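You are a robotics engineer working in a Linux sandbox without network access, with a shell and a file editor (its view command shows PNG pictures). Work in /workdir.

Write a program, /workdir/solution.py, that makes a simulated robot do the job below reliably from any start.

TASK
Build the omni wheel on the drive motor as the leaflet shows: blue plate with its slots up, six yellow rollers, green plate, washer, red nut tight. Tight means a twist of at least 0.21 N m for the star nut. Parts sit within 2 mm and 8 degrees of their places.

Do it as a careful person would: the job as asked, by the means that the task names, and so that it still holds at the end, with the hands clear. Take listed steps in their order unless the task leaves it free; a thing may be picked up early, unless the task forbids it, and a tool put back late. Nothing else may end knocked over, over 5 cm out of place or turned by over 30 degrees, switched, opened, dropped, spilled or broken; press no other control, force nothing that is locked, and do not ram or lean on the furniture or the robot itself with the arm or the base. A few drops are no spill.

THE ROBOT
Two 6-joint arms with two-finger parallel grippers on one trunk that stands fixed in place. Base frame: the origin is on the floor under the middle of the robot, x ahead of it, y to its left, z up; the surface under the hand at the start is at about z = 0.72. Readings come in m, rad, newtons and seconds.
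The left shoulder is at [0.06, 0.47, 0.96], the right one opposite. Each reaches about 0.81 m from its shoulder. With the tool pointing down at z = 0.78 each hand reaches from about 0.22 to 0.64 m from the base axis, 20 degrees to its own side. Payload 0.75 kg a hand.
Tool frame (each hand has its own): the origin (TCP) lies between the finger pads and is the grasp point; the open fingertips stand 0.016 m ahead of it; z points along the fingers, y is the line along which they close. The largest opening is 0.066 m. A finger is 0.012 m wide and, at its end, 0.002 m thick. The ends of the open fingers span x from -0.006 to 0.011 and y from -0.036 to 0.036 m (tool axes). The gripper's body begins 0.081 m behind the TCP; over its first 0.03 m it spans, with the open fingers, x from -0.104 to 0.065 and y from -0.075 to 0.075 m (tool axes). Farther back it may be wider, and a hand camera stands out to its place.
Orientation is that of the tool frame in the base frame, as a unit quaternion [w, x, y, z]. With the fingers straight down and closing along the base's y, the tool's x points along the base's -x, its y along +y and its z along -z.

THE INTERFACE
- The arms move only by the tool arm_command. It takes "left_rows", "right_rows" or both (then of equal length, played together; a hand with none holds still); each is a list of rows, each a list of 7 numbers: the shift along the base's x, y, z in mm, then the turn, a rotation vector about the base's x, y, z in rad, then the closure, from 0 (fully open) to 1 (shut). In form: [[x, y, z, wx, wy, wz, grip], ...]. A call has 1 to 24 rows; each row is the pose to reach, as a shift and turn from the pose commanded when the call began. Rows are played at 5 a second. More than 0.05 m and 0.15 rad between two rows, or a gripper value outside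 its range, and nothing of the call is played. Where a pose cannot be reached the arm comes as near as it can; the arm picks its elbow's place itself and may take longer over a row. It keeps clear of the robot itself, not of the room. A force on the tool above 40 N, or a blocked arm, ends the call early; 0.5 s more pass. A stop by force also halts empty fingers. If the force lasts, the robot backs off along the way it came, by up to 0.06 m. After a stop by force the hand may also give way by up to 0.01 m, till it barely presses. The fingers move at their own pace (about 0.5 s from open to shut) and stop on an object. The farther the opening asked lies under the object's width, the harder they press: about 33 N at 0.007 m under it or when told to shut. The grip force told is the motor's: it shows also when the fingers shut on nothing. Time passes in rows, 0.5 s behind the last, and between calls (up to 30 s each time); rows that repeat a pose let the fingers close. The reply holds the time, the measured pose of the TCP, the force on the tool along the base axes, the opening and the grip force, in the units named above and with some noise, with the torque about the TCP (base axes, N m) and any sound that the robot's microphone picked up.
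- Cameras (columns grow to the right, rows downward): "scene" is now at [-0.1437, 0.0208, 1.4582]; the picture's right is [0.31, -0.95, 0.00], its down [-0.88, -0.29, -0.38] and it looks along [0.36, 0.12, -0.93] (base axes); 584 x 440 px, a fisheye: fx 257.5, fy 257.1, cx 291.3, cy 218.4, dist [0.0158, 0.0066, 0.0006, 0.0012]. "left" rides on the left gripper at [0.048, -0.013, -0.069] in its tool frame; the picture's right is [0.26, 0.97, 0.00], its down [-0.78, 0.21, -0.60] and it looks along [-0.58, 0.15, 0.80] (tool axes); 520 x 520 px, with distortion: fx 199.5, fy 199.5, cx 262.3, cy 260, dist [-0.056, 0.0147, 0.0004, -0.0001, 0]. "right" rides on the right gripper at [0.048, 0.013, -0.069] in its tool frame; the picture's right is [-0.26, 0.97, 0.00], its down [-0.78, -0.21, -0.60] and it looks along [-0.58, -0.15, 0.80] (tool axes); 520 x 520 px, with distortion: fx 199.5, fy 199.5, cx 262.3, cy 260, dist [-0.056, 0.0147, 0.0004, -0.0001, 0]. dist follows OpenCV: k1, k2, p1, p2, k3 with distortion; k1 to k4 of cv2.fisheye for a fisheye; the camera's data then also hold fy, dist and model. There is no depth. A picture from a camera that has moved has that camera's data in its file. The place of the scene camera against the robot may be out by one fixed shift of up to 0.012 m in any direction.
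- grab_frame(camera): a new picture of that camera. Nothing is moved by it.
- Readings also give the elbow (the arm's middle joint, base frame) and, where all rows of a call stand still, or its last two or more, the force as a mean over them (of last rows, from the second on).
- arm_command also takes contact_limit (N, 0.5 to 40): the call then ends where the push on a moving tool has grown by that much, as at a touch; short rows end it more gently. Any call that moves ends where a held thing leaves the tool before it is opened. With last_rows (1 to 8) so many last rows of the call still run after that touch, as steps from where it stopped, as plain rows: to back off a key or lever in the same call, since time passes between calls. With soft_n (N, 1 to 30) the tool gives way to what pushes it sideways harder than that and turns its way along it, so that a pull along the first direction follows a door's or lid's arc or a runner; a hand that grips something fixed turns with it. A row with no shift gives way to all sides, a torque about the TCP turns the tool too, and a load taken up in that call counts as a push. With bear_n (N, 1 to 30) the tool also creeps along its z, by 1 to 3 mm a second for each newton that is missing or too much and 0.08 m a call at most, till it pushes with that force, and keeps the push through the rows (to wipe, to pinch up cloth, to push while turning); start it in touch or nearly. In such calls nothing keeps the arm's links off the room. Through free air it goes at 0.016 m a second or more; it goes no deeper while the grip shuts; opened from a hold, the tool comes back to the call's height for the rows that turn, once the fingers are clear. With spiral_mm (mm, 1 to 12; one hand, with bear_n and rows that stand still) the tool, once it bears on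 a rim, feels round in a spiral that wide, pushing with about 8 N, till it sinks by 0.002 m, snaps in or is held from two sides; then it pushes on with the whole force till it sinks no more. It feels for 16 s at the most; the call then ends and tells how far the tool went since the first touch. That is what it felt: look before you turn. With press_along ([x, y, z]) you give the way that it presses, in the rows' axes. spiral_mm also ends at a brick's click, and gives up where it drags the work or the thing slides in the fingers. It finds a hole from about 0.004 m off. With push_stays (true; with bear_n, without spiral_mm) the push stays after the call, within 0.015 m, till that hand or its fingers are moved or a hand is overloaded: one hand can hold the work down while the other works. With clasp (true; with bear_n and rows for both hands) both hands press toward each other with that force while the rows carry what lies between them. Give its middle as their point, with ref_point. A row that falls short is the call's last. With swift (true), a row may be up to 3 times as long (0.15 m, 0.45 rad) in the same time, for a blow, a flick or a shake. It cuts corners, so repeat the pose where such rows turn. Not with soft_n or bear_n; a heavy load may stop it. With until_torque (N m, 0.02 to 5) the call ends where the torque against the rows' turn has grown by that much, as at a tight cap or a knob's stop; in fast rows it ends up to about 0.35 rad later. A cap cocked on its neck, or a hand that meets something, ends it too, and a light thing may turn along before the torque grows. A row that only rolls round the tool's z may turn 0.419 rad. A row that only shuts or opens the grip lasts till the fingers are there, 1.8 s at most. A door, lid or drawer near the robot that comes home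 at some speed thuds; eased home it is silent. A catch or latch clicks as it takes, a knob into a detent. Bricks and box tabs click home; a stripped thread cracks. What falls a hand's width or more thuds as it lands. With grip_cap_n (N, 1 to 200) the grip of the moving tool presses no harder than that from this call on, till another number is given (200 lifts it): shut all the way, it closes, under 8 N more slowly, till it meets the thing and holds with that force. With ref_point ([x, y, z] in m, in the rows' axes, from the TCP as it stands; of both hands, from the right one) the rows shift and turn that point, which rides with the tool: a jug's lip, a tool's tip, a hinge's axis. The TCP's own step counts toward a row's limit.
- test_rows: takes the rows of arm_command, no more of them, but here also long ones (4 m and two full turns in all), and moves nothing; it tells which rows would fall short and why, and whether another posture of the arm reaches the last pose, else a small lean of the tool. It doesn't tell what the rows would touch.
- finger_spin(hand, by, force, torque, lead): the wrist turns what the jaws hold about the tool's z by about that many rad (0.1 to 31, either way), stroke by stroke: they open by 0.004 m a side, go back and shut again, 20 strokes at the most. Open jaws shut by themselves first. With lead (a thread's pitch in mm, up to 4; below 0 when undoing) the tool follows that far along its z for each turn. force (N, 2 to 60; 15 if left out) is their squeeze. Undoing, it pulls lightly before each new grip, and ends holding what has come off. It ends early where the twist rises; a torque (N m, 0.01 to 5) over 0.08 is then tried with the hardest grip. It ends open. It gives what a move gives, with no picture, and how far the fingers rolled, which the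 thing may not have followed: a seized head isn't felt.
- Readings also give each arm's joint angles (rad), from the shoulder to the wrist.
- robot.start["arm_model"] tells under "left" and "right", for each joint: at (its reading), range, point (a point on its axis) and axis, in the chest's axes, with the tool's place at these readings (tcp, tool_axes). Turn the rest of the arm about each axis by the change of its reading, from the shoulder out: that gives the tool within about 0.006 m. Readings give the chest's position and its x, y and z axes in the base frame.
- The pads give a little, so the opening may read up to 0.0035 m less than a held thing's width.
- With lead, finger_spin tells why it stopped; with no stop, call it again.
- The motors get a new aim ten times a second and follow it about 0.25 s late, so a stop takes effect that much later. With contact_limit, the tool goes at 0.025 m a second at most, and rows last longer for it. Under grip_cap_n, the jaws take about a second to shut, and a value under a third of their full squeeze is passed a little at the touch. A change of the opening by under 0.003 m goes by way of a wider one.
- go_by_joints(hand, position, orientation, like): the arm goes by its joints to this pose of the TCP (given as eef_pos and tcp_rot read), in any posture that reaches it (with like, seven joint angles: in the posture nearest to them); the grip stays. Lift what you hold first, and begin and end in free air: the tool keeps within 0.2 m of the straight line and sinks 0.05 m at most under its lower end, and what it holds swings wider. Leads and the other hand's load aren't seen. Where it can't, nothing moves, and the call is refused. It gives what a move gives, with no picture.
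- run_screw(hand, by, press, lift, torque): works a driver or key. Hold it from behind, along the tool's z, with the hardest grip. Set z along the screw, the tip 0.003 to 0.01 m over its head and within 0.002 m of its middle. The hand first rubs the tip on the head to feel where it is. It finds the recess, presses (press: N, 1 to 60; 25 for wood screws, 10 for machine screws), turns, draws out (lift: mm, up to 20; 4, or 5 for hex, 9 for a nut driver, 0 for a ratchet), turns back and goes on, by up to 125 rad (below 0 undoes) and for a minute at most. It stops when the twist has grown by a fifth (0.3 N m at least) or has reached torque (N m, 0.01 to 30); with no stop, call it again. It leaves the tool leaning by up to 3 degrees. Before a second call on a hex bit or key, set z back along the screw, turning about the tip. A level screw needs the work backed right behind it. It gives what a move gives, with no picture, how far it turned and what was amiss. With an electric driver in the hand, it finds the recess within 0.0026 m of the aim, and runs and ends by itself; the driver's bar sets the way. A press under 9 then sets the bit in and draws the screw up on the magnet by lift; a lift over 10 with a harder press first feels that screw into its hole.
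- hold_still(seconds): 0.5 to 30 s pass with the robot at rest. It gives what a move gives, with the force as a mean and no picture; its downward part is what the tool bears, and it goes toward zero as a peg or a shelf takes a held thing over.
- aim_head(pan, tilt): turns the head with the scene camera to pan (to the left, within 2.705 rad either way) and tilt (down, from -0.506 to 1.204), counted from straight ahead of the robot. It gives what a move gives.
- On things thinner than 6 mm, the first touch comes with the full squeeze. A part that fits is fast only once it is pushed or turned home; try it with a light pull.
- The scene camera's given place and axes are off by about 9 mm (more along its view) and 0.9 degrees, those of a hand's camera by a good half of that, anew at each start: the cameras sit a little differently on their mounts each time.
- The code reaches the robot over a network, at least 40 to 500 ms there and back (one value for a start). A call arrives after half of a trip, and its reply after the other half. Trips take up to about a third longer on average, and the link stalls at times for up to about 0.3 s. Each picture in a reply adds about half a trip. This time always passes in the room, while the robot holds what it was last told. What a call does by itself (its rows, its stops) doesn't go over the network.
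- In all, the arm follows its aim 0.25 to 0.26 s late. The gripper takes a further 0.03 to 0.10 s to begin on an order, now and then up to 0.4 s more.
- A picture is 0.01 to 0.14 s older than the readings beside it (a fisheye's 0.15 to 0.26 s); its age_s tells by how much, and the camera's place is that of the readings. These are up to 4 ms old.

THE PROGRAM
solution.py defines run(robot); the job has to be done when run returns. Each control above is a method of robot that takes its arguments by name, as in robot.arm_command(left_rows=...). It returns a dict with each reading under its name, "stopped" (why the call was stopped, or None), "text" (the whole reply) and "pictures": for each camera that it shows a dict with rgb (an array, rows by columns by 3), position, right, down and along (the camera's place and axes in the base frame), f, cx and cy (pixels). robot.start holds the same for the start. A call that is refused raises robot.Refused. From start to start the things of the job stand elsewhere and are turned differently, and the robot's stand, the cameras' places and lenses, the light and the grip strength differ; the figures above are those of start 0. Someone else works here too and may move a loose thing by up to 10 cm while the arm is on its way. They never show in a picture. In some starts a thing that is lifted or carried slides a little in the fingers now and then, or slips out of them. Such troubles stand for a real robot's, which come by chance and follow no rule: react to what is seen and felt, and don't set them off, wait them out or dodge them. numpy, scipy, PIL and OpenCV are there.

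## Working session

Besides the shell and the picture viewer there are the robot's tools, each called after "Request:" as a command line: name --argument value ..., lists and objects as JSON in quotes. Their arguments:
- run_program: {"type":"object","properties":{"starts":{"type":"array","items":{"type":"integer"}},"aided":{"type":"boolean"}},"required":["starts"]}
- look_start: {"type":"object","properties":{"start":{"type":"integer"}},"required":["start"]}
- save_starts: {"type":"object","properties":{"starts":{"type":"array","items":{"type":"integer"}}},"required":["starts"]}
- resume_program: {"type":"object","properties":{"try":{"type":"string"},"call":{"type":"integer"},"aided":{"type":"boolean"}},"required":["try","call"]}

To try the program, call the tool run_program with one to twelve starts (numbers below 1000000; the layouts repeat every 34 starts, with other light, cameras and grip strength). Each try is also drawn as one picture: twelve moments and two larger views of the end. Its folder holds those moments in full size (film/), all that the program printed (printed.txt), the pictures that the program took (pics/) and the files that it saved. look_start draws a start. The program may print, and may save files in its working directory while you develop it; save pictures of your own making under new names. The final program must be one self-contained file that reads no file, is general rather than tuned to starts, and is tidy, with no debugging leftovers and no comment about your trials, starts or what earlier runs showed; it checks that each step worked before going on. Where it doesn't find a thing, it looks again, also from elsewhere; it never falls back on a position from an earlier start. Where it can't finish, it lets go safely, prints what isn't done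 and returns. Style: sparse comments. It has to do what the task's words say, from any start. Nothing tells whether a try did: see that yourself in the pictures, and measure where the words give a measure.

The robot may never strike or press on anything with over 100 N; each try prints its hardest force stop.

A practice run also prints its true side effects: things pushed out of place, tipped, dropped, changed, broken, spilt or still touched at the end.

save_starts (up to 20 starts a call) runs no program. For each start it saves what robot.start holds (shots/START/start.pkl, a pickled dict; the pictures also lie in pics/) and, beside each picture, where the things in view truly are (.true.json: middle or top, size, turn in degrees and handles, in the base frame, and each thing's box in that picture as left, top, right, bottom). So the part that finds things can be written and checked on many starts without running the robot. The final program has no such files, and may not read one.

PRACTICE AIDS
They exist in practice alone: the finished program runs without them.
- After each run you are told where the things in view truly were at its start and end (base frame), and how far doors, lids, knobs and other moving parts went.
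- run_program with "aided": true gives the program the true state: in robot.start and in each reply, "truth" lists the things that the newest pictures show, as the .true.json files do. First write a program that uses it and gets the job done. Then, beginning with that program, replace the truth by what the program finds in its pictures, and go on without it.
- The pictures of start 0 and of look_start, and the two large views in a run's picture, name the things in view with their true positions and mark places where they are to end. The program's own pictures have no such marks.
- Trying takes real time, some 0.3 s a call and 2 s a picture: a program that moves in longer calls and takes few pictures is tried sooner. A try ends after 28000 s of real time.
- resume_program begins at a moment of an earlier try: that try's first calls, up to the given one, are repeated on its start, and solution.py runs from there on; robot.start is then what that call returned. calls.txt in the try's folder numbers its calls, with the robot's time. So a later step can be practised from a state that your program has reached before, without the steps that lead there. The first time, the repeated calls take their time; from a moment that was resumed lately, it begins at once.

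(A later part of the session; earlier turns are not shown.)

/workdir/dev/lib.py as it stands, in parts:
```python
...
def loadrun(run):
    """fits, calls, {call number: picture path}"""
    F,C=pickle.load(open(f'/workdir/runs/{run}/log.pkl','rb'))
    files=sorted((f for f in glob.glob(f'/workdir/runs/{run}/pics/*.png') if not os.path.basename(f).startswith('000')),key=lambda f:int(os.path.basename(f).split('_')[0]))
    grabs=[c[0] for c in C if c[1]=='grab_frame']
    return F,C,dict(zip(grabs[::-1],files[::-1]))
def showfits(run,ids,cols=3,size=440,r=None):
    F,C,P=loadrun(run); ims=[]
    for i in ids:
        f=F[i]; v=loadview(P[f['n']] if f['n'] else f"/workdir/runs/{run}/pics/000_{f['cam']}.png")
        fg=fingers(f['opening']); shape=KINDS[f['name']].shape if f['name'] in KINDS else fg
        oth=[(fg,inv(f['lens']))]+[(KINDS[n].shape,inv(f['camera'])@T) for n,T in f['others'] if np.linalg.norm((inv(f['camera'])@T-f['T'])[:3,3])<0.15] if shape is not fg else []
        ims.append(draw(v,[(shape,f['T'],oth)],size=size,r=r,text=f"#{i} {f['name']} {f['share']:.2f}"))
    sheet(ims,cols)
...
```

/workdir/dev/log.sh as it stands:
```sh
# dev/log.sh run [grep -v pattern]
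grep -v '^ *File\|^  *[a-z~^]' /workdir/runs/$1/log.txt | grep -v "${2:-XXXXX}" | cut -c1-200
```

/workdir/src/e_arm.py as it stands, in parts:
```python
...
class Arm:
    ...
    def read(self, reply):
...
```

```bash
cd /workdir; sh dev/log.sh 017_start0 "fit#\|follow\|slide\|checkpoint" | cut -c1-170 | head -170
```

```text
  23    60 leads {'blue plate': 1, 'roller': 6, 'green plate': 1, 'nut': 1}
  23    60 motor motor@[447.2, 13.0, 718.8] yaw -1.6 tilt 0.0 leaflet [0.5512 0.2945] -2.5472180924858687
  25    69 spotted blue plate@[387.2, -140.7, 741.1] yaw -12.1 tilt 1.2 | err [-4.8, -2.7, -0.9] yaw -1.1 tilt 0
  25    69 spotted nut@[350.2, -18.3, 732.7] yaw 22.9 tilt 0.7 | err [-4.8, -4.3, 0.7] yaw -0.1 tilt 0
  25    69 spotted roller@[283.2, 47.1, 728.5] yaw 69.0 tilt 0.5 | err [-2.8, -1.9, -1.5] yaw 0.0 tilt 0
  25    69 spotted washer@[395.5, -223.1, 746.4] yaw -0.5 tilt 1.1 | err [-10.5, -1.1, 5.4] yaw 0.0 tilt 0
  25    69 choose [[3.1]]
  25    69 plan right blue plate@[384.9, -141.1, 741.2] yaw -11.7 tilt 1.2 | err [-7.1, -3.1, -0.8] yaw -0.7 tilt 0 3 0
  28    78 seen blue plate@[385.0, -140.9, 741.0] yaw -11.7 tilt 0.7 | err [-7.0, -2.9, -1.0] yaw -0.7 tilt 0
  31    81 seen blue plate@[384.9, -141.0, 741.0] yaw -11.6 tilt 0.4 | err [-7.1, -3.0, -1.0] yaw -0.6 tilt 0
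  31    81 gate [0.6, 0.2, 0.4, 0.3, -0.5, 0.1]
  38    90 seen blue plate@[385.1, -141.1, 741.1] yaw -11.7 tilt 0.3 | err [-6.9, -3.1, -0.9] yaw -0.7 tilt 0
  38    90 gate [0.8, 0.1, 0.9, -0.1, -0.1, 0.2]
  45    98 seen blue plate@[385.1, -141.0, 741.1] yaw -11.5 tilt 0.3 | err [-6.9, -3.0, -0.9] yaw -0.5 tilt 0
  45    98 gate [0.6, -0.3, 1.6, -0.1, 0.1, -0.4]
  47   101 landed [0.7, 1.5, -0.3, -0.1, 0.1, -0.6]
  49   104 closed 0.0445 33.1
  51   106 held [0.4, 0.1, -0.4, 0.7, -0.1, 0.5] blue plate@[384.6, -140.7, 780.3] yaw -11.4 tilt 0.4 | err [-6.4, -3.7, -0.7] yaw -1.4 tilt 0
  53   118 held [0.6, 0.0, -0.5, 0.4, -0.3, 0.5] blue plate@[442.4, 13.7, 860.1] yaw 89.3 tilt 0.5 | err [-6.6, -2.3, -1.9] yaw -0.7 tilt 1
  56   122 held [0.6, 0.1, -0.6, 0.5, -0.5, 0.5] blue plate@[443.4, 12.0, 837.4] yaw 89.0 tilt 0.1 | err [-6.6, -2.0, -0.6] yaw -1.0 tilt 0
  56   122 gate [0.1, 0.0, 0.8, -0.1, -0.2, -0.1]
  58   125 landed [-0.5, 0.2, 0.6, -0.2, -0.0, 0.2]
  63   131 down 0.5400865140015032
  67   136 sits [0.0, 0.1, 0.0, -0.1, -0.3, -0.7] blue plate@[443.5, 11.8, 803.3] yaw 88.2 tilt 0.3 | err [-6.5, -3.2, -1.7] yaw -0.8 tilt 0
  70   151 spotted roller@[419.8, 126.8, 723.4] yaw -90.0 tilt 0.2 | err [2.8, -11.2, -6.6] yaw 2.0 tilt 0
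  70   151 spotted roller@[280.1, 178.2, 728.6] yaw 4.8 tilt 0.9 | err [-0.9, 0.2, -1.4] yaw -3.2 tilt 0
  70   151 spotted roller@[331.1, 159.1, 736.4] yaw -61.5 tilt 0.6 | err [-0.9, -3.9, -2.6] yaw -1.5 tilt 11
  70   151 spotted roller@[360.9, 51.9, 721.2] yaw -1.5 tilt 1.5 | err [-3.1, -11.1, -8.8] yaw 2.5 tilt 0
  72   157 spotted roller@[280.1, 308.2, 731.8] yaw -63.6 tilt 0.7 | err [2.1, -1.8, 1.8] yaw -4.6 tilt 0
  72   157 choose [[2.9, 2.5, 3.6, 3.2, 3.0, 4.3], [3.7, 3.4, 5.0, 4.0, 3.9, 5.8], [2.8, 2.5, 4.1, 3.1, 3.0, 4.9], [2.8, 2.4, 4.1, 3.1, 2.9, 4.8], [4.3, 3.9, 5.5, 4.5, 4.
  72   157 plan left roller@[331.3, 159.5, 736.5] yaw -61.3 tilt 0.6 | err [-0.7, -3.5, -2.5] yaw -1.3 tilt 11 0 4
  75   166 seen roller@[330.6, 159.8, 738.0] yaw -61.7 tilt 1.5 | err [-1.4, -3.2, -1.0] yaw -1.7 tilt 11
  78   174 seen roller@[330.1, 159.8, 740.0] yaw -61.5 tilt 1.0 | err [-1.9, -3.2, 1.0] yaw -1.5 tilt 11
  81   181 seen roller@[330.1, 159.9, 740.1] yaw -61.7 tilt 1.4 | err [-1.9, -3.1, 1.1] yaw -1.7 tilt 11
  84   185 seen roller@[330.2, 159.7, 739.8] yaw -61.7 tilt 1.5 | err [-1.8, -3.3, 0.8] yaw -1.7 tilt 11
  84   185 gate [-0.6, 0.3, -0.1, 0.4, -0.0, -0.2]
  91   193 seen roller@[330.1, 159.7, 739.7] yaw -61.7 tilt 1.2 | err [-1.9, -3.3, 0.7] yaw -2.7 tilt 11
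  91   193 gate [0.1, 0.0, 0.0, -0.3, 0.4, 0.2]
  98   202 seen roller@[329.9, 159.9, 739.8] yaw -62.0 tilt 1.0 | err [-2.1, -3.1, 0.8] yaw -3.0 tilt 11
  98   202 gate [0.1, -0.3, 1.0, -0.2, -0.1, -0.1]
 100   204 landed [1.0, -0.3, 0.8, -0.2, 0.0, -0.2]
 102   207 closed 0.0208 33.4
 104   208 held [-0.0, -0.2, 0.7, -0.2, 0.0, -0.2] roller@[329.5, 157.5, 779.1] yaw -61.6 tilt 0.9 | err [-2.5, -4.5, 1.1] yaw -2.6 tilt 12
 107   227 held [0.0, -0.3, 0.6, -0.3, 0.2, 0.0] roller@[475.1, -5.7, 848.8] yaw 59.2 tilt 0.1 | err [-7.9, -9.7, 1.8] yaw -2.8 tilt 4
 110   233 held [-0.0, -0.3, 0.5, -0.3, 0.4, 0.2] roller@[471.6, -10.1, 828.1] yaw 56.5 tilt 1.7 | err [-8.4, -8.1, 0.1] yaw -2.5 tilt 5
 110   233 gate [-0.1, -0.2, -0.1, 0.7, -0.2, 0.5]
 113   238 landed [-0.4, 0.3, -0.5, 0.2, -0.6, 0.4]
 116   242 down -0.30649329225140853
 120   246 sits [0.3, 0.5, -0.2, -0.9, 0.7, -0.2] roller@[471.4, -8.5, 806.5] yaw 57.5 tilt 1.7 | err [-7.6, -6.5, -0.5] yaw -3.5 tilt 15
 120   246 choose [[2.7, 2.5, 3.6, 3.6, 4.7], [3.5, 3.3, 5.6, 4.4, 7.0], [2.6, 2.4, 4.7, 3.5, 6.1], [3.9, 3.8, 6.0, 4.8, 7.4], [2.9, 2.7, 5.0, 3.8, 6.4]]
 120   246 plan left roller@[280.1, 178.4, 728.1] yaw 5.3 tilt 0.7 | err [-0.9, 0.4, -1.9] yaw -2.7 tilt 0 0 3
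 123   264 seen roller@[280.0, 178.2, 728.1] yaw 5.5 tilt 1.6 | err [-1.0, 0.2, -1.9] yaw -2.5 tilt 0
 126   267 seen roller@[279.8, 177.9, 728.4] yaw 5.5 tilt 2.6 | err [-1.2, -0.1, -1.6] yaw -2.5 tilt 0
 126   267 gate [0.4, -1.1, 0.8, -0.7, -1.2, -0.0]
 128   270 landed [0.1, -0.0, -0.1, -1.2, -1.4, -0.2]
 130   272 closed 0.0208 32.8
 132   274 held [1.6, -0.4, 0.9, -2.1, -2.1, 0.0] roller@[280.0, 177.3, 766.1] yaw 5.2 tilt 3.3 | err [-3.0, -0.7, -0.9] yaw -2.8 tilt 13
 135   290 held [1.8, -0.5, 0.8, -2.5, -2.3, -0.2] roller@[442.4, -23.1, 847.1] yaw 178.0 tilt 1.5 | err [-10.6, -7.1, -3.9] yaw -2.0 tilt 28
 138   296 held [1.9, -0.7, 0.7, -2.8, -2.5, -0.4] roller@[442.3, -26.3, 824.4] yaw 177.9 tilt 2.2 | err [-7.7, -7.3, -2.6] yaw -2.1 tilt 29
 138   296 gate [0.6, 0.2, 0.6, -0.1, -0.4, 0.2]
 145   305 held [1.9, -0.7, 0.6, -3.0, -2.5, -0.5] roller@[443.5, -25.8, 825.3] yaw 178.4 tilt 2.6 | err [-7.5, -6.8, -2.7] yaw -1.6 tilt 29
 145   305 gate [-0.4, 0.1, -0.7, 0.2, -0.0, -0.9]
 147   309 landed [-0.0, -0.0, 0.0, 0.2, 0.0, -1.0]
 150   312 down -0.6052898538287943
 154   316 sits [0.3, -0.5, -0.5, -0.2, 0.5, 0.4] roller@[443.5, -25.9, 803.8] yaw 178.7 tilt 2.1 | err [-6.5, -6.9, -3.2] yaw -1.3 tilt 20
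 154   316 choose [[2.7, 2.6, 3.8, 4.8], [3.4, 3.2, 5.2, 6.4], [3.9, 3.7, 5.6, 6.8], [2.9, 2.8, 4.7, 5.9]]
 154   316 plan left roller@[279.6, 308.3, 731.8] yaw -62.7 tilt 1.0 | err [1.6, -1.7, 1.8] yaw -3.7 tilt 0 0 2
 157   333 seen roller@[279.1, 308.6, 732.7] yaw -60.7 tilt 2.1 | err [1.1, -1.4, 2.7] yaw -1.7 tilt 0
 160   337 seen roller@[279.2, 308.6, 732.5] yaw -60.3 tilt 2.4 | err [1.2, -1.4, 2.5] yaw -1.3 tilt 0
 160   337 gate [-0.6, 0.5, -0.1, -0.6, 1.5, 0.4]
 162   340 landed [0.2, -0.3, -0.1, -0.8, 1.5, 0.1]
 164   342 closed 0.0207 32.6
 166   344 held [0.3, -0.2, 0.6, -0.4, 1.6, -0.2] roller@[277.2, 305.5, 770.0] yaw -60.9 tilt 2.3 | err [0.2, -1.5, 1.0] yaw -0.9 tilt 4
 168   356 held [0.3, -0.3, 0.5, -0.9, 1.5, -0.1] roller@[414.7, -7.1, 847.1] yaw -61.9 tilt 0.5 | err [-5.3, -8.1, -1.9] yaw -0.9 tilt 39
 171   360 held [0.2, -0.3, 0.6, -0.9, 1.8, -0.1] roller@[414.1, -6.4, 824.3] yaw -60.8 tilt 0.0 | err [-5.9, -5.4, -3.7] yaw 0.2 tilt 39
 171   360 gate [0.1, -1.1, 0.4, 0.2, -0.1, -0.4]
 174   364 landed [-0.0, -0.1, 0.3, 0.0, -0.2, -0.5]
 179   370 down 0.8691976887237329
 183   374 sits [0.7, -0.4, 0.2, 0.1, 0.1, 0.4] roller@[415.6, -8.7, 804.5] yaw -59.7 tilt 0.0 | err [-5.4, -5.7, -2.5] yaw -1.7 tilt 15
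 183   374 choose [[2.7, 2.7, 4.8], [3.5, 3.4, 7.4], [3.9, 3.8, 7.8]]
 183   374 plan left roller@[420.5, 128.4, 722.6] yaw -89.2 tilt 0.0 | err [3.5, -9.6, -7.4] yaw 2.8 tilt 0 0 0
 187   401 seen roller@[415.0, 131.6, 730.3] yaw -91.4 tilt 1.9 | err [-2.0, -6.4, 0.3] yaw 0.6 tilt 0
 189   404 seen roller@[415.1, 131.7, 730.2] yaw -92.3 tilt 0.9 | err [-1.9, -6.3, 0.2] yaw -0.3 tilt 0
 192   408 seen roller@[414.6, 132.0, 730.7] yaw -92.3 tilt 0.5 | err [-2.4, -6.0, 0.7] yaw -0.3 tilt 0
 192   408 gate [0.3, -0.1, 0.3, 0.3, 0.7, -0.5]
 194   411 landed [-0.3, 0.5, -0.5, 0.1, 0.6, -0.4]
 196   413 closed 0.0209 32.1
 198   415 held [0.7, 0.1, 1.5, 0.2, -1.3, -0.1] roller@[416.8, 129.6, 767.6] yaw -91.9 tilt 0.3 | err [-3.2, -7.4, 0.6] yaw 0.1 tilt 13
 200   431 held [1.0, 0.1, 1.4, 0.4, -1.6, 0.4] roller@[444.5, 41.1, 848.7] yaw -0.8 tilt 1.8 | err [-5.5, -9.9, -0.3] yaw 0.2 tilt 34
 203   435 held [1.2, 0.1, 1.3, 0.7, -2.1, 0.7] roller@[443.4, 41.5, 825.6] yaw 0.7 tilt 1.5 | err [-6.6, -8.5, -1.4] yaw -0.3 tilt 34
 203   435 gate [0.0, -0.1, 1.0, 1.1, 0.2, 0.4]
 205   438 landed [-0.1, 0.3, -0.3, 1.1, 0.3, 0.3]
 207   441 down -0.9209399864130718
 211   445 sits [0.1, 0.4, -0.0, -0.7, 0.0, -0.2] roller@[444.1, 42.7, 805.9] yaw -0.9 tilt 1.4 | err [-5.9, -6.3, -1.1] yaw 0.1 tilt 45
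 211   445 choose [[2.7, 4.9], [3.9, 27.3]]
 211   445 plan left roller@[362.0, 53.2, 720.9] yaw -0.5 tilt 2.0 | err [-2.0, -9.8, -9.1] yaw 3.5 tilt 0 0 0
 214   461 trouble the roller is no longer where it was
 218   468 spotted roller@[275.4, 91.8, 727.3] yaw -4.4 tilt 8.0 | err [-5.6, -0.2, -6.7] yaw 15.6 tilt 60
 218   468 choose [[2.8, 5.0], [2.8, 4.9]]
 218   468 plan left roller@[280.6, 48.8, 725.5] yaw 68.1 tilt 2.9 | err [-5.4, -0.2, -4.5] yaw -0.9 tilt 0 0 0
 222   478 seen roller@[280.7, 48.8, 725.4] yaw 68.1 tilt 1.3 | err [-5.3, -0.2, -4.6] yaw -0.9 tilt 0
 225   482 seen roller@[280.5, 48.7, 725.6] yaw 68.4 tilt 1.2 | err [-5.5, -0.3, -4.4] yaw -0.6 tilt 0
 225   482 gate [-0.5, 0.0, -0.0, -0.3, -0.2, 0.1]
 232   490 seen roller@[280.5, 48.7, 725.5] yaw 68.4 tilt 1.0 | err [-5.5, -0.3, -4.5] yaw -0.6 tilt 0
 232   490 gate [0.7, -7.0, 3.5, -1.5, -0.6, -0.4]
 235   494 seen roller@[280.6, 48.7, 725.4] yaw 68.4 tilt 0.7 | err [-5.4, -0.3, -4.6] yaw -0.6 tilt 0
 235   494 gate [-3.0, 1.5, -0.8, 0.1, 0.1, -0.2]
 238   498 seen roller@[280.6, 48.5, 725.3] yaw 68.4 tilt 0.6 | err [-5.4, -0.5, -4.7] yaw -0.6 tilt 0
 238   498 gate [-0.1, -3.0, 1.4, -1.3, -0.5, -0.5]
 245   506 seen roller@[280.8, 48.3, 725.4] yaw 68.3 tilt 0.7 | err [-5.2, -0.7, -5.6] yaw -0.7 tilt 1
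 245   506 gate [0.7, -9.2, 3.0, -2.0, -0.8, -0.2]
 245   506 trouble the arm doesn't come to its aim
 247   510 choose [[7.3, 5.3], [2.8, 4.9]]
 247   510 plan left roller@[275.5, 91.8, 727.4] yaw -4.4 tilt 8.1 | err [-5.5, -0.2, -6.6] yaw 15.6 tilt 60 0 0
 249   515 seen roller@[275.9, 92.0, 729.6] yaw -4.5 tilt 7.0 | err [-5.1, -0.0, -4.4] yaw 15.5 tilt 60
 251   517 seen roller@[275.9, 91.9, 729.7] yaw -4.1 tilt 8.3 | err [-5.1, -0.1, -4.3] yaw 15.9 tilt 60
 253   520 seen roller@[275.8, 91.9, 729.4] yaw -3.9 tilt 9.1 | err [-5.2, -0.1, -4.6] yaw 16.1 tilt 60
 256   524 trouble the roller is no longer where it was
 261   531 spotted roller@[275.8, 92.0, 728.2] yaw 12.6 tilt 3.4 | err [-5.2, -0.0, -5.8] yaw 32.6 tilt 60
 261   531 choose [[7.5, 27.1], [7.2, 4.9]]
 261   531 plan left roller@[282.5, 47.3, 725.1] yaw 60.5 tilt 6.3 | err [-5.5, -1.7, -4.9] yaw -8.5 tilt 11 0 0
 265   542 seen roller@[282.4, 47.7, 726.1] yaw 66.0 tilt 2.8 | err [-5.6, -1.3, -3.9] yaw -3.0 tilt 11
 267   544 seen roller@[282.3, 47.7, 726.0] yaw 67.1 tilt 2.0 | err [-5.7, -1.3, -4.0] yaw -1.9 tilt 11
 269   546 seen roller@[282.3, 47.7, 725.8] yaw 67.6 tilt 2.1 | err [-5.7, -1.3, -4.2] yaw -1.4 tilt 11
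 272   549 seen roller@[282.2, 47.9, 726.0] yaw 67.7 tilt 1.8 | err [-5.8, -1.1, -4.0] yaw -1.3 tilt 11
 272   549 gate [1.8, -1.1, 1.7, -0.7, -0.7, 0.4]
 279   557 seen roller@[282.5, 47.6, 725.9] yaw 68.0 tilt 1.5 | err [-5.5, -1.4, -4.1] yaw -1.0 tilt 11
 279   557 gate [-1.1, -3.1, 1.8, -0.5, 0.0, 0.2]
 282   561 seen roller@[282.5, 47.6, 725.9] yaw 68.0 tilt 1.2 | err [-5.5, -1.4, -4.1] yaw -1.0 tilt 11
 282   561 gate [0.3, -4.5, 0.8, -0.1, 0.0, -0.1]
 285   565 seen roller@[282.5, 47.5, 725.9] yaw 68.0 tilt 1.2 | err [-5.5, -1.5, -4.1] yaw -1.0 tilt 11
 285   565 gate [0.2, -3.2, 0.8, -0.4, 0.2, 0.2]
 288   568 seen roller@[282.6, 47.6, 725.8] yaw 68.0 tilt 1.1 | err [-5.4, -1.4, -4.2] yaw -1.0 tilt 11
 288   568 gate [0.1, -3.4, 0.4, -0.3, -0.2, -0.6]
 288   568 trouble the arm doesn't come to its aim
 290   571 choose [[11.8, 5.7], [7.2, 4.9]]
 290   571 plan left roller@[275.8, 92.0, 728.3] yaw 12.6 tilt 3.4 | err [-5.2, 0.0, -5.7] yaw 32.6 tilt 60 0 0
 292   577 seen roller@[275.8, 91.9, 728.6] yaw 12.3 tilt 3.3 | err [-5.2, -0.1, -5.4] yaw 32.3 tilt 60
 294   579 trouble the roller is no longer where it was
 298   584 choose [[11.7, 5.6]]
 298   584 plan right roller@[282.6, 47.8, 725.6] yaw 68.0 tilt 1.1 | err [-5.4, -1.2, -4.4] yaw -1.0 tilt 11 0 1
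 303   598 seen roller@[282.9, 46.9, 725.7] yaw 68.2 tilt 0.5 | err [-5.1, -2.1, -4.3] yaw -0.8 tilt 11
 306   602 seen roller@[283.1, 46.9, 726.0] yaw 68.4 tilt 0.2 | err [-4.9, -2.1, -4.0] yaw -0.6 tilt 11
 306   602 gate [-0.1, 0.7, 2.1, 1.5, -0.6, 0.5]
 308   605 landed [-0.4, -0.5, -0.7, 1.6, -0.6, 0.5]
 310   607 closed 0.0207 33.4
 312   609 held [0.3, -0.2, 1.9, 0.4, -0.7, -0.0] roller@[283.8, 48.2, 757.4] yaw 68.1 tilt 1.1 | err [-5.2, -1.8, -3.6] yaw -0.9 tilt 11
 315   623 held [0.4, -0.2, 1.7, -0.1, -0.8, -0.2] roller@[473.8, 25.6, 848.1] yaw -60.3 tilt 0.9 | err [-3.2, -2.4, -2.9] yaw -1.3 tilt 40
 318   630 held [0.4, -0.3, 1.8, -0.1, -0.9, -0.2] roller@[473.9, 28.4, 826.6] yaw -61.0 tilt 0.4 | err [-3.1, -3.6, -1.4] yaw -1.0 tilt 39
 318   630 gate [1.7, -1.1, 0.4, -1.0, 1.0, -0.0]
 321   637 landed [-0.5, 0.2, -0.1, -1.3, 1.1, -0.1]
 324   640 down 0.13743332032079003
 328   644 sits [0.4, -0.3, -0.5, 1.5, -1.0, -0.1] roller@[475.9, 26.4, 805.2] yaw -61.8 tilt 0.4 | err [-4.1, -4.6, -1.8] yaw -0.8 tilt 45
 330   661 leads {'blue plate': 0, 'roller': 1, 'green plate': 1, 'nut': 1}
 334   669 spotted roller@[277.9, 91.7, 727.2] yaw -22.1 tilt 52.9 | err [-3.1, -0.3, -6.8] yaw -2.1 tilt 60
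 334   669 choose [[29.6]]
 334   669 plan right roller@[277.9, 91.7, 727.2] yaw -22.1 tilt 52.9 | err [-3.1, -0.3, -6.8] yaw -2.1 tilt 60 4 0
 339   685 seen roller@[277.2, 90.6, 731.1] yaw -19.6 tilt 55.0 | err [-3.8, -1.4, -2.9] yaw 0.4 tilt 60
 341   695 seen roller@[277.2, 90.6, 731.4] yaw -19.1 tilt 55.5 | err [-3.8, -1.4, -2.6] yaw 0.9 tilt 60
 344   698 seen roller@[277.2, 90.3, 731.5] yaw -19.6 tilt 55.7 | err [-3.8, -1.7, -2.5] yaw 0.4 tilt 60
 344   698 gate [0.1, -0.9, -0.5, 0.3, -0.1, -0.5]
 351   707 seen roller@[277.2, 90.4, 731.5] yaw -20.0 tilt 55.7 | err [-3.8, -1.6, -2.5] yaw 0.0 tilt 60
 351   707 gate [-0.5, -1.1, -1.1, -0.6, 0.2, 0.1]
 354   712 landed [0.6, -0.6, -1.3, -0.4, 0.2, -0.2]
 356   714 closed 0.0193 33.2
 358   716 held [-0.8, -0.2, -0.1, 0.1, -1.0, -0.3] roller@[276.2, 87.6, 761.7] yaw -21.3 tilt 54.8 | err [-3.8, -2.4, -2.3] yaw -1.3 tilt 59
 358   716 stopover 5.195987513985445 1 [0.2927 0.0322 0.7305]
 360   728 held [-0.8, -0.2, -0.1, -0.0, -0.8, -0.5] roller@[291.8, 31.6, 766.9] yaw 30.3 tilt 0.5 | err [-3.2, -2.4, -2.1] yaw -0.7 tilt 69
 363   731 held [-0.9, -0.2, -0.1, -0.1, -0.6, -0.4] roller@[293.2, 32.0, 748.4] yaw 30.1 tilt 0.4 | err [-2.8, -2.0, -1.6] yaw 0.1 tilt 69
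 363   731 gate [-0.6, -0.5, -0.9, -0.2, 0.3, -0.1]
```

```bash
cd /workdir && sh dev/log.sh 017_start0 "checkpoint" | awk '$1>=211 && $1<=246' | cut -c1-190
```

```text
 211      fit#92 blue plate pic 211 share 0.85 n 70 odd 9 blur 0.6 d [-0.1, -0.3, -0.0, -0.1, -1.4, 1.5]
 211      fit#93 roller pic 211 share 0.96 n 23 odd 2 blur 2.0 d [1.4, -0.2, 0.9, -0.0, -1.2, 1.1]
 211   445 sits [0.1, 0.4, -0.0, -0.7, 0.0, -0.2] roller@[444.1, 42.7, 805.9] yaw -0.9 tilt 1.4 | err [-5.9, -6.3, -1.1] yaw 0.1 tilt 45
 211   445 choose [[2.7, 4.9], [3.9, 27.3]]
 211   445 plan left roller@[362.0, 53.2, 720.9] yaw -0.5 tilt 2.0 | err [-2.0, -9.8, -9.1] yaw 3.5 tilt 0 0 0
 213   461   follow l err [-0.5, -0.3, -0.9, 0.2, 0.1, -0.1] half [4.2, 11.4, 5.4, 2.7, 1.6, 3.1] bend 1.42
 214      fit#94 roller pic 214 share 0.00 n 0 odd 0 blur 4.3 d [0.0, 0.0, 0.0, 0.0, 0.0, 0.0]
 214      fit#95 roller pic 214 share 0.00 n 0 odd 0 blur 7.5 d [0.0, 0.0, 0.0, 0.0, 0.0, 0.0]
 214   461 trouble the roller is no longer where it was
 217   468   follow l err [-0.1, 0.8, -1.5, 0.2, 0.2, -0.1] half [4.2, 11.3, 5.4, 2.7, 1.6, 3.1] bend 1.29
 218      fit#96 nut pic 218 share 0.96 n 19 odd 1 blur 6.3 d [2.6, -4.7, 2.9, -0.0, -0.6, 1.3]
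 218      fit#97 roller pic 218 share 0.94 n 26 odd 6 blur 1.6 d [-0.6, 0.9, 2.9, 0.3, 0.4, -1.3]
 218      fit#98 roller pic 218 share 0.69 n 25 odd 2 blur 3.6 d [-1.0, -5.5, 6.1, -5.3, 1.7, 7.6]
 218   468 spotted roller@[275.4, 91.8, 727.3] yaw -4.4 tilt 8.0 | err [-5.6, -0.2, -6.7] yaw 15.6 tilt 60
 218   468 choose [[2.8, 5.0], [2.8, 4.9]]
 218   468 plan left roller@[280.6, 48.8, 725.5] yaw 68.1 tilt 2.9 | err [-5.4, -0.2, -4.5] yaw -0.9 tilt 0 0 0
 221   478   follow l err [0.6, 0.1, 0.4, 0.1, 0.0, -0.2] half [4.2, 11.7, 5.5, 2.7, 1.5, 3.4] bend 1.40
 222      fit#99 roller pic 222 share 0.96 n 28 odd 1 blur 1.6 d [-0.5, -0.6, 1.0, -0.5, 1.4, 0.7]
 222   478 seen roller@[280.7, 48.8, 725.4] yaw 68.1 tilt 1.3 | err [-5.3, -0.2, -4.6] yaw -0.9 tilt 0
 223   480   follow l err [0.0, -0.4, 1.3, 0.1, -0.0, 0.3] half [4.3, 11.8, 5.6, 2.5, 1.6, 2.9] bend 1.42
 224   482   slide [-0.1, 0.4, -7.3] extra [-0.1, -0.1, 0.0] err [0.2, -0.2, 0.4] | q-pred [0.1, 0.1, -1.7, -0.5, 2.1, -0.1] pred [0, 15, 1, 2, -16, 0]
 225      fit#100 roller pic 225 share 0.91 n 32 odd 1 blur 0.8 d [0.2, 0.4, 0.2, 0.2, 0.3, -0.3]
 225   482 seen roller@[280.5, 48.7, 725.6] yaw 68.4 tilt 1.2 | err [-5.5, -0.3, -4.4] yaw -0.6 tilt 0
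 225   482 gate [-0.5, 0.0, -0.0, -0.3, -0.2, 0.1]
 226   483   slide [-0.2, -0.6, -6.2] extra [0.2, 0.7, 0.3] err [0.2, 0.9, 5.9] | q-pred [0.4, -12.9, 1.1, -3.0, 11.9, 1.5] pred [0, 13, 0, 3, -13, -3]
 227   484   slide [-0.0, -1.4, -10.0] extra [0.0, 1.8, 0.4] err [0.1, 1.6, 9.8] | q-pred [0.2, -21.0, 1.0, -4.7, 19.9, 6.1] pred [0, 21, 0, 5, -21, -6]
 228   485   slide [-0.1, -1.6, -9.8] extra [-3.0, -4.8, 2.0] err [-0.1, 1.6, 9.5] | q-pred [2.1, -28.0, 15.8, -2.2, 1.9, 13.5] pred [-2, 29, -16, 2, -2, -14]
 229   485   slide [0.1, -1.6, -9.5] extra [-0.6, 0.1, -0.1] err [-0.1, 1.7, 9.4] | q-pred [2.4, -25.0, 9.5, -4.0, 15.0, 7.5] pred [-2, 25, -9, 4, -15, -7]
 230   488   follow l err [-2.3, 7.5, 15.9, 0.5, 0.2, -0.3] half [5.7, 15.9, 13.5, 3.4, 3.7, 7.5] bend 1.46
 231   490   slide [2.4, -7.6, -21.9] extra [-1.0, -0.1, 0.0] err [-0.7, 7.0, -3.6] | q-pred [4.8, -2.6, 21.1, 0.0, -7.7, -3.5] pred [-4, 69, -43, 6, -22, -12]
 232      fit#101 roller pic 232 share 0.88 n 29 odd 0 blur 0.6 d [0.1, -0.1, 0.4, 0.2, 0.2, 0.2]
 232   490 seen roller@[280.5, 48.7, 725.5] yaw 68.4 tilt 1.0 | err [-5.5, -0.3, -4.5] yaw -0.6 tilt 0
 232   490 gate [0.7, -7.0, 3.5, -1.5, -0.6, -0.4]
 233   492   follow l err [2.5, -2.6, 11.6, -0.6, -0.2, -0.2] half [6.4, 17.9, 12.8, 3.3, 3.8, 7.5] bend 1.43
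 234   494   slide [-2.5, 2.8, -17.6] extra [0.2, -3.3, -0.5] err [3.0, -1.4, 0.7] | q-pred [5.1, -4.7, 2.3, -1.2, 0.2, 2.4] pred [-5, 41, 0, 10, -35, -18]
 235      fit#102 roller pic 235 share 0.98 n 33 odd 0 blur 0.6 d [-0.0, -0.2, 0.6, 0.1, 0.4, 0.3]
 235   494 seen roller@[280.6, 48.7, 725.4] yaw 68.4 tilt 0.7 | err [-5.4, -0.3, -4.6] yaw -0.6 tilt 0
 235   494 gate [-3.0, 1.5, -0.8, 0.1, 0.1, -0.2]
 236   496   follow l err [-0.3, 4.7, 3.2, 0.7, 0.2, 0.5] half [7.0, 18.9, 10.4, 3.2, 3.7, 7.5] bend 1.45
 237   498   slide [0.3, -4.9, -9.1] extra [0.9, -2.6, 2.1] err [0.2, 2.8, -1.5] | q-pred [2.9, 0.2, 5.3, -0.7, 0.5, 0.8] pred [-4, 34, -29, 0, 0, -2]
 238      fit#103 roller pic 238 share 0.90 n 29 odd 1 blur 0.6 d [0.2, -0.2, 0.6, 0.0, 0.1, -0.0]
 238   498 seen roller@[280.6, 48.5, 725.3] yaw 68.4 tilt 0.6 | err [-5.4, -0.5, -4.7] yaw -0.6 tilt 0
 238   498 gate [-0.1, -3.0, 1.4, -1.3, -0.5, -0.5]
 239   499   slide [0.2, -3.6, -4.8] extra [-0.2, 0.2, -0.1] err [-0.1, 2.4, 3.8] | q-pred [2.0, -14.0, 12.4, 0.3, 1.0, 4.1] pred [-3, 19, -18, 0, 0, -3]
 240   500   slide [0.3, -2.9, -7.9] extra [-0.3, 0.5, -0.2] err [-0.3, 2.6, 7.9] | q-pred [2.1, -24.5, 15.6, -0.6, 7.2, 5.3] pred [-2, 24, -16, 0, -8, -5]
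 241   501   slide [0.3, -2.6, -7.9] extra [-0.3, 0.7, -0.3] err [-0.2, 2.5, 7.9] | q-pred [1.5, -23.8, 14.3, 0.9, 8.6, 4.4] pred [-2, 24, -14, 0, -9, -5]
 242   502   slide [0.2, -2.5, -7.9] extra [-0.4, 0.8, -0.3] err [-0.2, 2.3, 8.0] | q-pred [1.6, -23.6, 13.4, -0.1, 9.3, 5.2] pred [-2, 24, -14, 0, -9, -5]
 243   504   follow l err [-2.3, 12.1, 14.2, 1.4, 0.5, -0.5] half [7.9, 21.0, 16.0, 5.7, 3.8, 7.5] bend 1.48
 244   506   slide [2.5, -12.4, -20.1] extra [-2.5, 1.2, -1.1] err [-0.5, 9.0, -2.8] | q-pred [5.8, -8.5, 30.7, 4.6, -11.8, -2.3] pred [-7, 76, -65, 0, -6, -13]
 245      fit#104 roller pic 245 share 0.90 n 29 odd 1 blur 0.6 d [0.1, -0.0, -1.0, 0.0, -0.2, 0.2]
 245   506 seen roller@[280.8, 48.3, 725.4] yaw 68.3 tilt 0.7 | err [-5.2, -0.7, -5.6] yaw -0.7 tilt 1
 245   506 gate [0.7, -9.2, 3.0, -2.0, -0.8, -0.2]
 245   506 trouble the arm doesn't come to its aim
```

```bash
cd /workdir && sh dev/log.sh 017_start0 "fit#\|follow\|slide\|checkpoint\|seen\|gate" | cut -c1-170 | awk '$1>=363'
```

```text
 363   731 held [-0.9, -0.2, -0.1, -0.1, -0.6, -0.4] roller@[293.2, 32.0, 748.4] yaw 30.1 tilt 0.4 | err [-2.8, -2.0, -1.6] yaw 0.1 tilt 69
 365   734 landed [0.1, -0.6, -0.1, -0.0, 0.3, -0.1]
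 372   742 down 4.072243655516727
 376   746 trouble the roller has to be gripped anew
 377   747 choose [[3.2]]
 377   747 plan left roller@[292.7, 35.0, 732.5] yaw 30.3 tilt 0.4 | err [-4.3, 0.0, 2.5] yaw -0.7 tilt 56 0 0
 401   782 landed [0.1, -0.7, 0.1, -0.8, -0.9, -0.1]
 403   784 closed 0.0211 32.8
 405   786 held [0.2, -0.4, -0.4, -0.9, -1.4, 0.6] roller@[295.1, 23.9, 777.9] yaw 31.1 tilt 3.0 | err [-5.9, -2.1, -1.1] yaw 0.1 tilt 56
 407   796 held [0.2, -0.4, -0.1, -1.2, -1.8, 0.5] roller@[422.6, 19.2, 842.6] yaw 58.4 tilt 0.2 | err [-7.4, -5.8, 1.6] yaw -0.6 tilt 62
 410   803 held [0.2, -0.4, -0.3, -1.3, -2.1, 0.5] roller@[415.6, 26.9, 823.5] yaw 57.6 tilt 0.9 | err [-6.4, -5.1, 0.5] yaw -0.4 tilt 61
 414   810 landed [0.1, -0.4, 1.1, -0.7, -1.0, 0.4]
 416   812 down -0.3938923844721831
 420   817 sits [-0.2, -0.5, -0.0, 0.2, 0.7, 1.8] roller@[415.3, 27.0, 806.2] yaw 59.7 tilt 0.8 | err [-5.7, -5.0, -0.8] yaw -0.3 tilt 45
 423   827 spotted green plate@[550.0, -152.9, 726.3] yaw -29.4 tilt 1.2 | err [-8.0, -4.9, -1.7] yaw -0.4 tilt 0
 423   827 choose [[3.7]]
 423   827 plan right green plate@[550.0, -152.9, 726.3] yaw -29.4 tilt 1.2 | err [-8.0, -4.9, -1.7] yaw -0.4 tilt 0 13 0
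 433   849 landed [-0.2, -0.4, -0.2, -0.1, 0.3, 0.1]
 435   851 closed 0.0281 33.1
 436   852 trouble the grip on the green plate failed
 438   855 choose [[5.3]]
 438   855 plan right green plate@[551.0, -152.5, 725.7] yaw -29.6 tilt 0.8 | err [-7.0, -4.5, -2.3] yaw -0.6 tilt 0 12 0
 457   879 landed [0.7, 0.3, 0.4, 0.0, 0.0, 0.3]
 459   881 closed 0.0289 32.9
 460   882 trouble the grip on the green plate failed
 462   885 choose [[6.8]]
 462   885 plan right green plate@[550.8, -152.2, 725.6] yaw -29.2 tilt 0.7 | err [-7.2, -4.2, -2.4] yaw -0.2 tilt 0 14 0
 470   895 landed [-0.2, 0.5, -0.2, -0.2, 0.4, 0.2]
 472   897 closed 0.0281 32.9
 473   898 trouble the grip on the green plate failed
 475   901 choose [[8.4]]
 475   901 plan right green plate@[550.9, -152.0, 725.4] yaw -29.1 tilt 0.8 | err [-7.1, -6.0, -2.6] yaw -0.1 tilt 0 2 0
 483   926 landed [0.1, 0.3, -0.2, -0.3, -0.5, 0.3]
 485   928 closed 0.028 32.9
 486   930 trouble the grip on the green plate failed
 488   933 choose [[10.0]]
 488   933 plan right green plate@[550.5, -151.8, 725.5] yaw -29.1 tilt 1.0 | err [-7.5, -4.8, -2.5] yaw -0.1 tilt 0 10 0
 496   956 landed [-0.2, -0.3, -0.5, 0.1, 0.6, 0.1]
 498   958 closed 0.0283 33.2
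 499   959 trouble the grip on the green plate failed
 501   962 choose [[11.7]]
 501   962 plan right green plate@[551.0, -151.3, 725.5] yaw -29.5 tilt 1.0 | err [-7.0, -6.3, -2.5] yaw -0.5 tilt 0 17 0
 508   982 landed [0.5, 0.5, 0.1, 0.4, -0.5, -0.2]
 510   985 closed 0.0281 33.2
 511   986 trouble the grip on the green plate failed
 513   989 choose [[13.3]]
 513   989 plan right green plate@[551.1, -151.2, 725.5] yaw -29.5 tilt 0.7 | err [-6.9, -6.2, -2.5] yaw -0.5 tilt 0 16 0
 520   998 landed [-0.2, -0.7, -0.8, -0.3, -0.1, 1.2]
 522  1000 closed 0.0279 32.4
 523  1001 trouble the grip on the green plate failed
 525  1004 choose [[15.2]]
 525  1004 plan right green plate@[552.3, -151.3, 725.6] yaw -29.7 tilt 0.8 | err [-7.7, -6.3, -2.4] yaw -0.7 tilt 0 1 0
 533  1028 landed [0.5, 0.2, 0.5, -0.1, -0.2, 0.8]
 535  1031 closed 0.0278 32.8
 536  1032 trouble the grip on the green plate failed
 538  1035 choose [[16.7]]
 538  1035 plan right green plate@[553.1, -150.7, 725.3] yaw -29.5 tilt 0.8 | err [-7.9, -6.7, -2.7] yaw -0.5 tilt 0 9 0
 546  1058 landed [0.7, 0.3, 1.3, 0.5, -0.2, -0.2]
 548  1060 closed 0.0287 32.9
 549  1061 trouble the grip on the green plate failed
 551  1064 choose [[18.2]]
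 551  1064 plan right green plate@[553.2, -150.7, 725.2] yaw -29.8 tilt 0.9 | err [-7.8, -7.7, -2.8] yaw -0.8 tilt 0 20 0
 558  1084 landed [0.5, -0.7, 0.2, 0.4, 0.1, 0.7]
 560  1086 closed 0.028 33.6
 561  1087 trouble the grip on the green plate failed
 561  1087 Traceback (most recent call last):
<run_path>._Stop: cap
```

View /workdir/runs/017_start0/film.png

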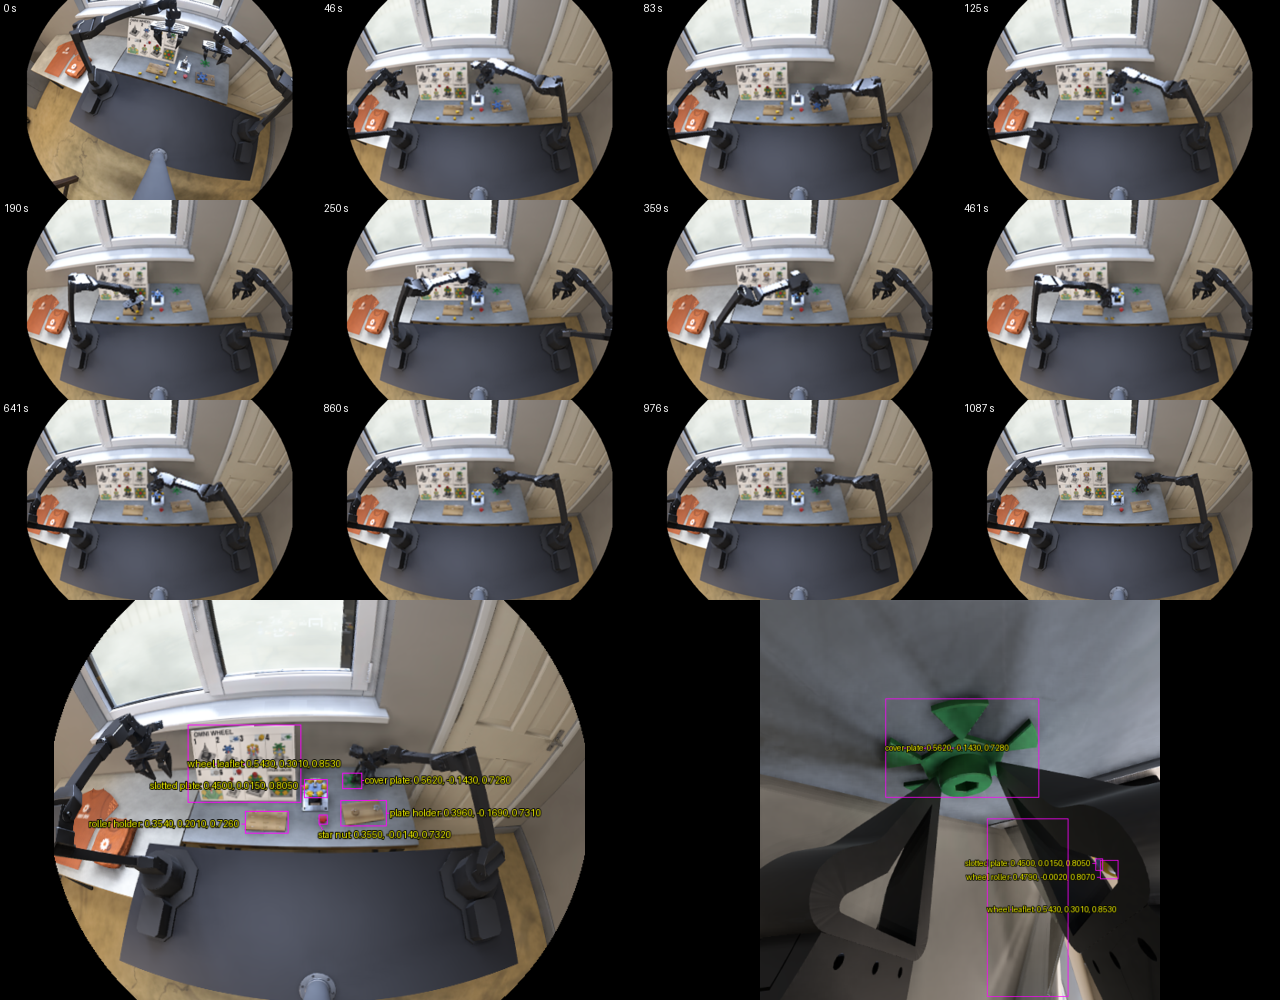

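```bash
cd /workdir && cat > tmp/t.py <<'E'
exec(open('dev/lib.py').read())
F,C,P=loadrun('017_start0')
for n,name,k,r in C:
    if n in (224,226,227,229): print(n,k,r['text'][:700],'\n')
showfits('017_start0',[100,101,98,94],cols=4,size=400,r=200)
E
python3 tmp/t.py
```

```text
224 {'left_rows': [[-0.0777127, 0.1346813, -3.6193114, 0.0, 0.0, 0.0, 0.5833333333333334], [-0.1554255, 0.2693625, -7.2386228, 0.0, 0.0, 0.0, 0.5833333333333334], [-0.1554255, 0.2693625, -7.2386228, 0.0, 0.0, 0.0, 0.5833333333333334]]} clock: 481.5
left_eef_pos: [0.2818, 0.0499, 0.7563]
left_tcp_rot: [-0.011, 0.974, -0.212, 0.077]
left_wrist_force: [-0.1, -1.5, 1.6]
left_ft_torque: [0.1, 0.07, -0.03]
left_opening: 0.0283
left_grip_force: 0.0
left_joint angles: [1.141, 0.686, 0.0, 1.618, -0.197, 0.77, -2.29]
left_elbow: [0.1562, 0.2531, 1.1524]
right_eef_pos: [0.2677, -0.4715, 1.0036]
right_tcp_rot: [0.005, 0.005, 1.0, 0.001]
right_wrist_force: [0.1, 0.3, -0.4]
right_ft_torque: [-0.01, -0.03, 0.02]
right_opening: 0.0655
right_grip_force: 0.0
right_joint angles: [-0.009, -0.496, 0.0, 2.231, 0.002, 1.398, 0.002]
right_elbow: [-0.0312, -0.4672, 1.2525]
left joints allow a turn about the tool's z of: [0.698, 0.0]
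chest position 

226 {'left_rows': [[-0.0007576, 0.0562244, -2.9692381, 0.0, 0.0, 0.0, 0.5833333333333334], [-0.0015152, 0.1124489, -5.9384763, 0.0, 0.0, 0.0, 0.5833333333333334], [-0.0015152, 0.1124489, -5.9384763, 0.0, 0.0, 0.0, 0.5833333333333334]]} clock: 482.9
left_eef_pos: [0.2818, 0.0502, 0.756]
left_tcp_rot: [-0.011, 0.974, -0.211, 0.077]
left_wrist_force: [0.0, -1.8, 1.7]
left_ft_torque: [0.04, 0.03, -0.01]
left_opening: 0.0283
left_grip_force: 0.0
left_joint angles: [1.141, 0.686, 0.0, 1.62, -0.197, 0.77, -2.29]
left_elbow: [0.1562, 0.2531, 1.1524]
left hand out of reach, approached as far as the arm can: row 2 (row 2: the arm would meet the robot's body; short by 0.006 m and 0.0 rad)
right_eef_pos: [0.2677, -0.4715, 1.0036]
right_tcp_rot: [0.005, 0.005, 1.0, 0.001]
right_wrist_force: [0.2, -0.3, 0.2]
right_ft_torque: [-0.02, 0.02, 0.0]
right_opening: 0.0655
right_grip_force: 0.1
right_joint angles: [-0.009, -0.496, 0.0, 2.231, 0 

227 {'left_rows': [[-0.0083231, 0.1420537, -3.227241, 0.0, 0.0, 0.0, 0.5833333333333334], [-0.0166463, 0.2841075, -6.4544821, 0.0, 0.0, 0.0, 0.5833333333333334], [-0.0249694, 0.4261612, -9.6817231, 0.0, 0.0, 0.0, 0.5833333333333334], [-0.0249694, 0.4261612, -9.6817231, 0.0, 0.0, 0.0, 0.5833333333333334]]} clock: 483.8
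left_eef_pos: [0.2818, 0.0504, 0.7558]
left_tcp_rot: [-0.011, 0.974, -0.211, 0.077]
left_wrist_force: [-0.4, 0.2, 3.0]
left_ft_torque: [0.08, 0.02, -0.02]
left_opening: 0.0283
left_grip_force: 0.1
left_joint angles: [1.141, 0.686, 0.0, 1.62, -0.197, 0.768, -2.29]
left_elbow: [0.1562, 0.2531, 1.1524]
left hand out of reach, approached as far as the arm can: row 1 (row 1: the arm would meet the robot's body; short by 0.003 m and 0.0 rad)
right_eef_pos: [0.2677, -0.4715, 1.0036]
right_tcp_rot: [0.005, 0.005, 1.0, 0.001]
right_wrist_force: [0.1, 0.5, 0.2]
right_ft_torque: [0.01, 0.0, -0.01]
right_opening: 0.0655
right_grip_force: 0.0
right_joint angles: [-0.009, -0.496, 0.0, 2.231,  

229 {'left_rows': [[-0.1673471, -0.4833162, -3.2042747, 0.0, 0.0, 0.0, 0.5833333333333334], [-0.3346943, -0.9666324, -6.4085493, 0.0, 0.0, 0.0, 0.5833333333333334], [-0.5020414, -1.4499486, -9.612824, 0.0, 0.0, 0.0, 0.5833333333333334], [-0.5020414, -1.4499486, -9.612824, 0.0, 0.0, 0.0, 0.5833333333333334]]} clock: 485.4
left_eef_pos: [0.2816, 0.0505, 0.7554]
left_tcp_rot: [-0.011, 0.974, -0.211, 0.077]
left_wrist_force: [0.3, -0.9, 0.2]
left_ft_torque: [0.03, 0.04, -0.01]
left_opening: 0.0283
left_grip_force: 0.1
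left_joint angles: [1.141, 0.688, 0.0, 1.62, -0.197, 0.768, -2.29]
left_elbow: [0.1562, 0.2531, 1.1524]
left hand out of reach, approached as far as the arm can: row 1 (row 1: the arm would meet the robot's body; short by 0.003 m and 0.0 rad)
right_eef_pos: [0.2677, -0.4715, 1.0036]
right_tcp_rot: [0.005, 0.005, 1.0, 0.001]
right_wrist_force: [0.4, -0.6, -0.5]
right_ft_torque: [-0.02, 0.01, -0.01]
right_opening: 0.0655
right_grip_force: 0.0
right_joint angles: [-0.009, -0.496, 0.0, 2.2 
```

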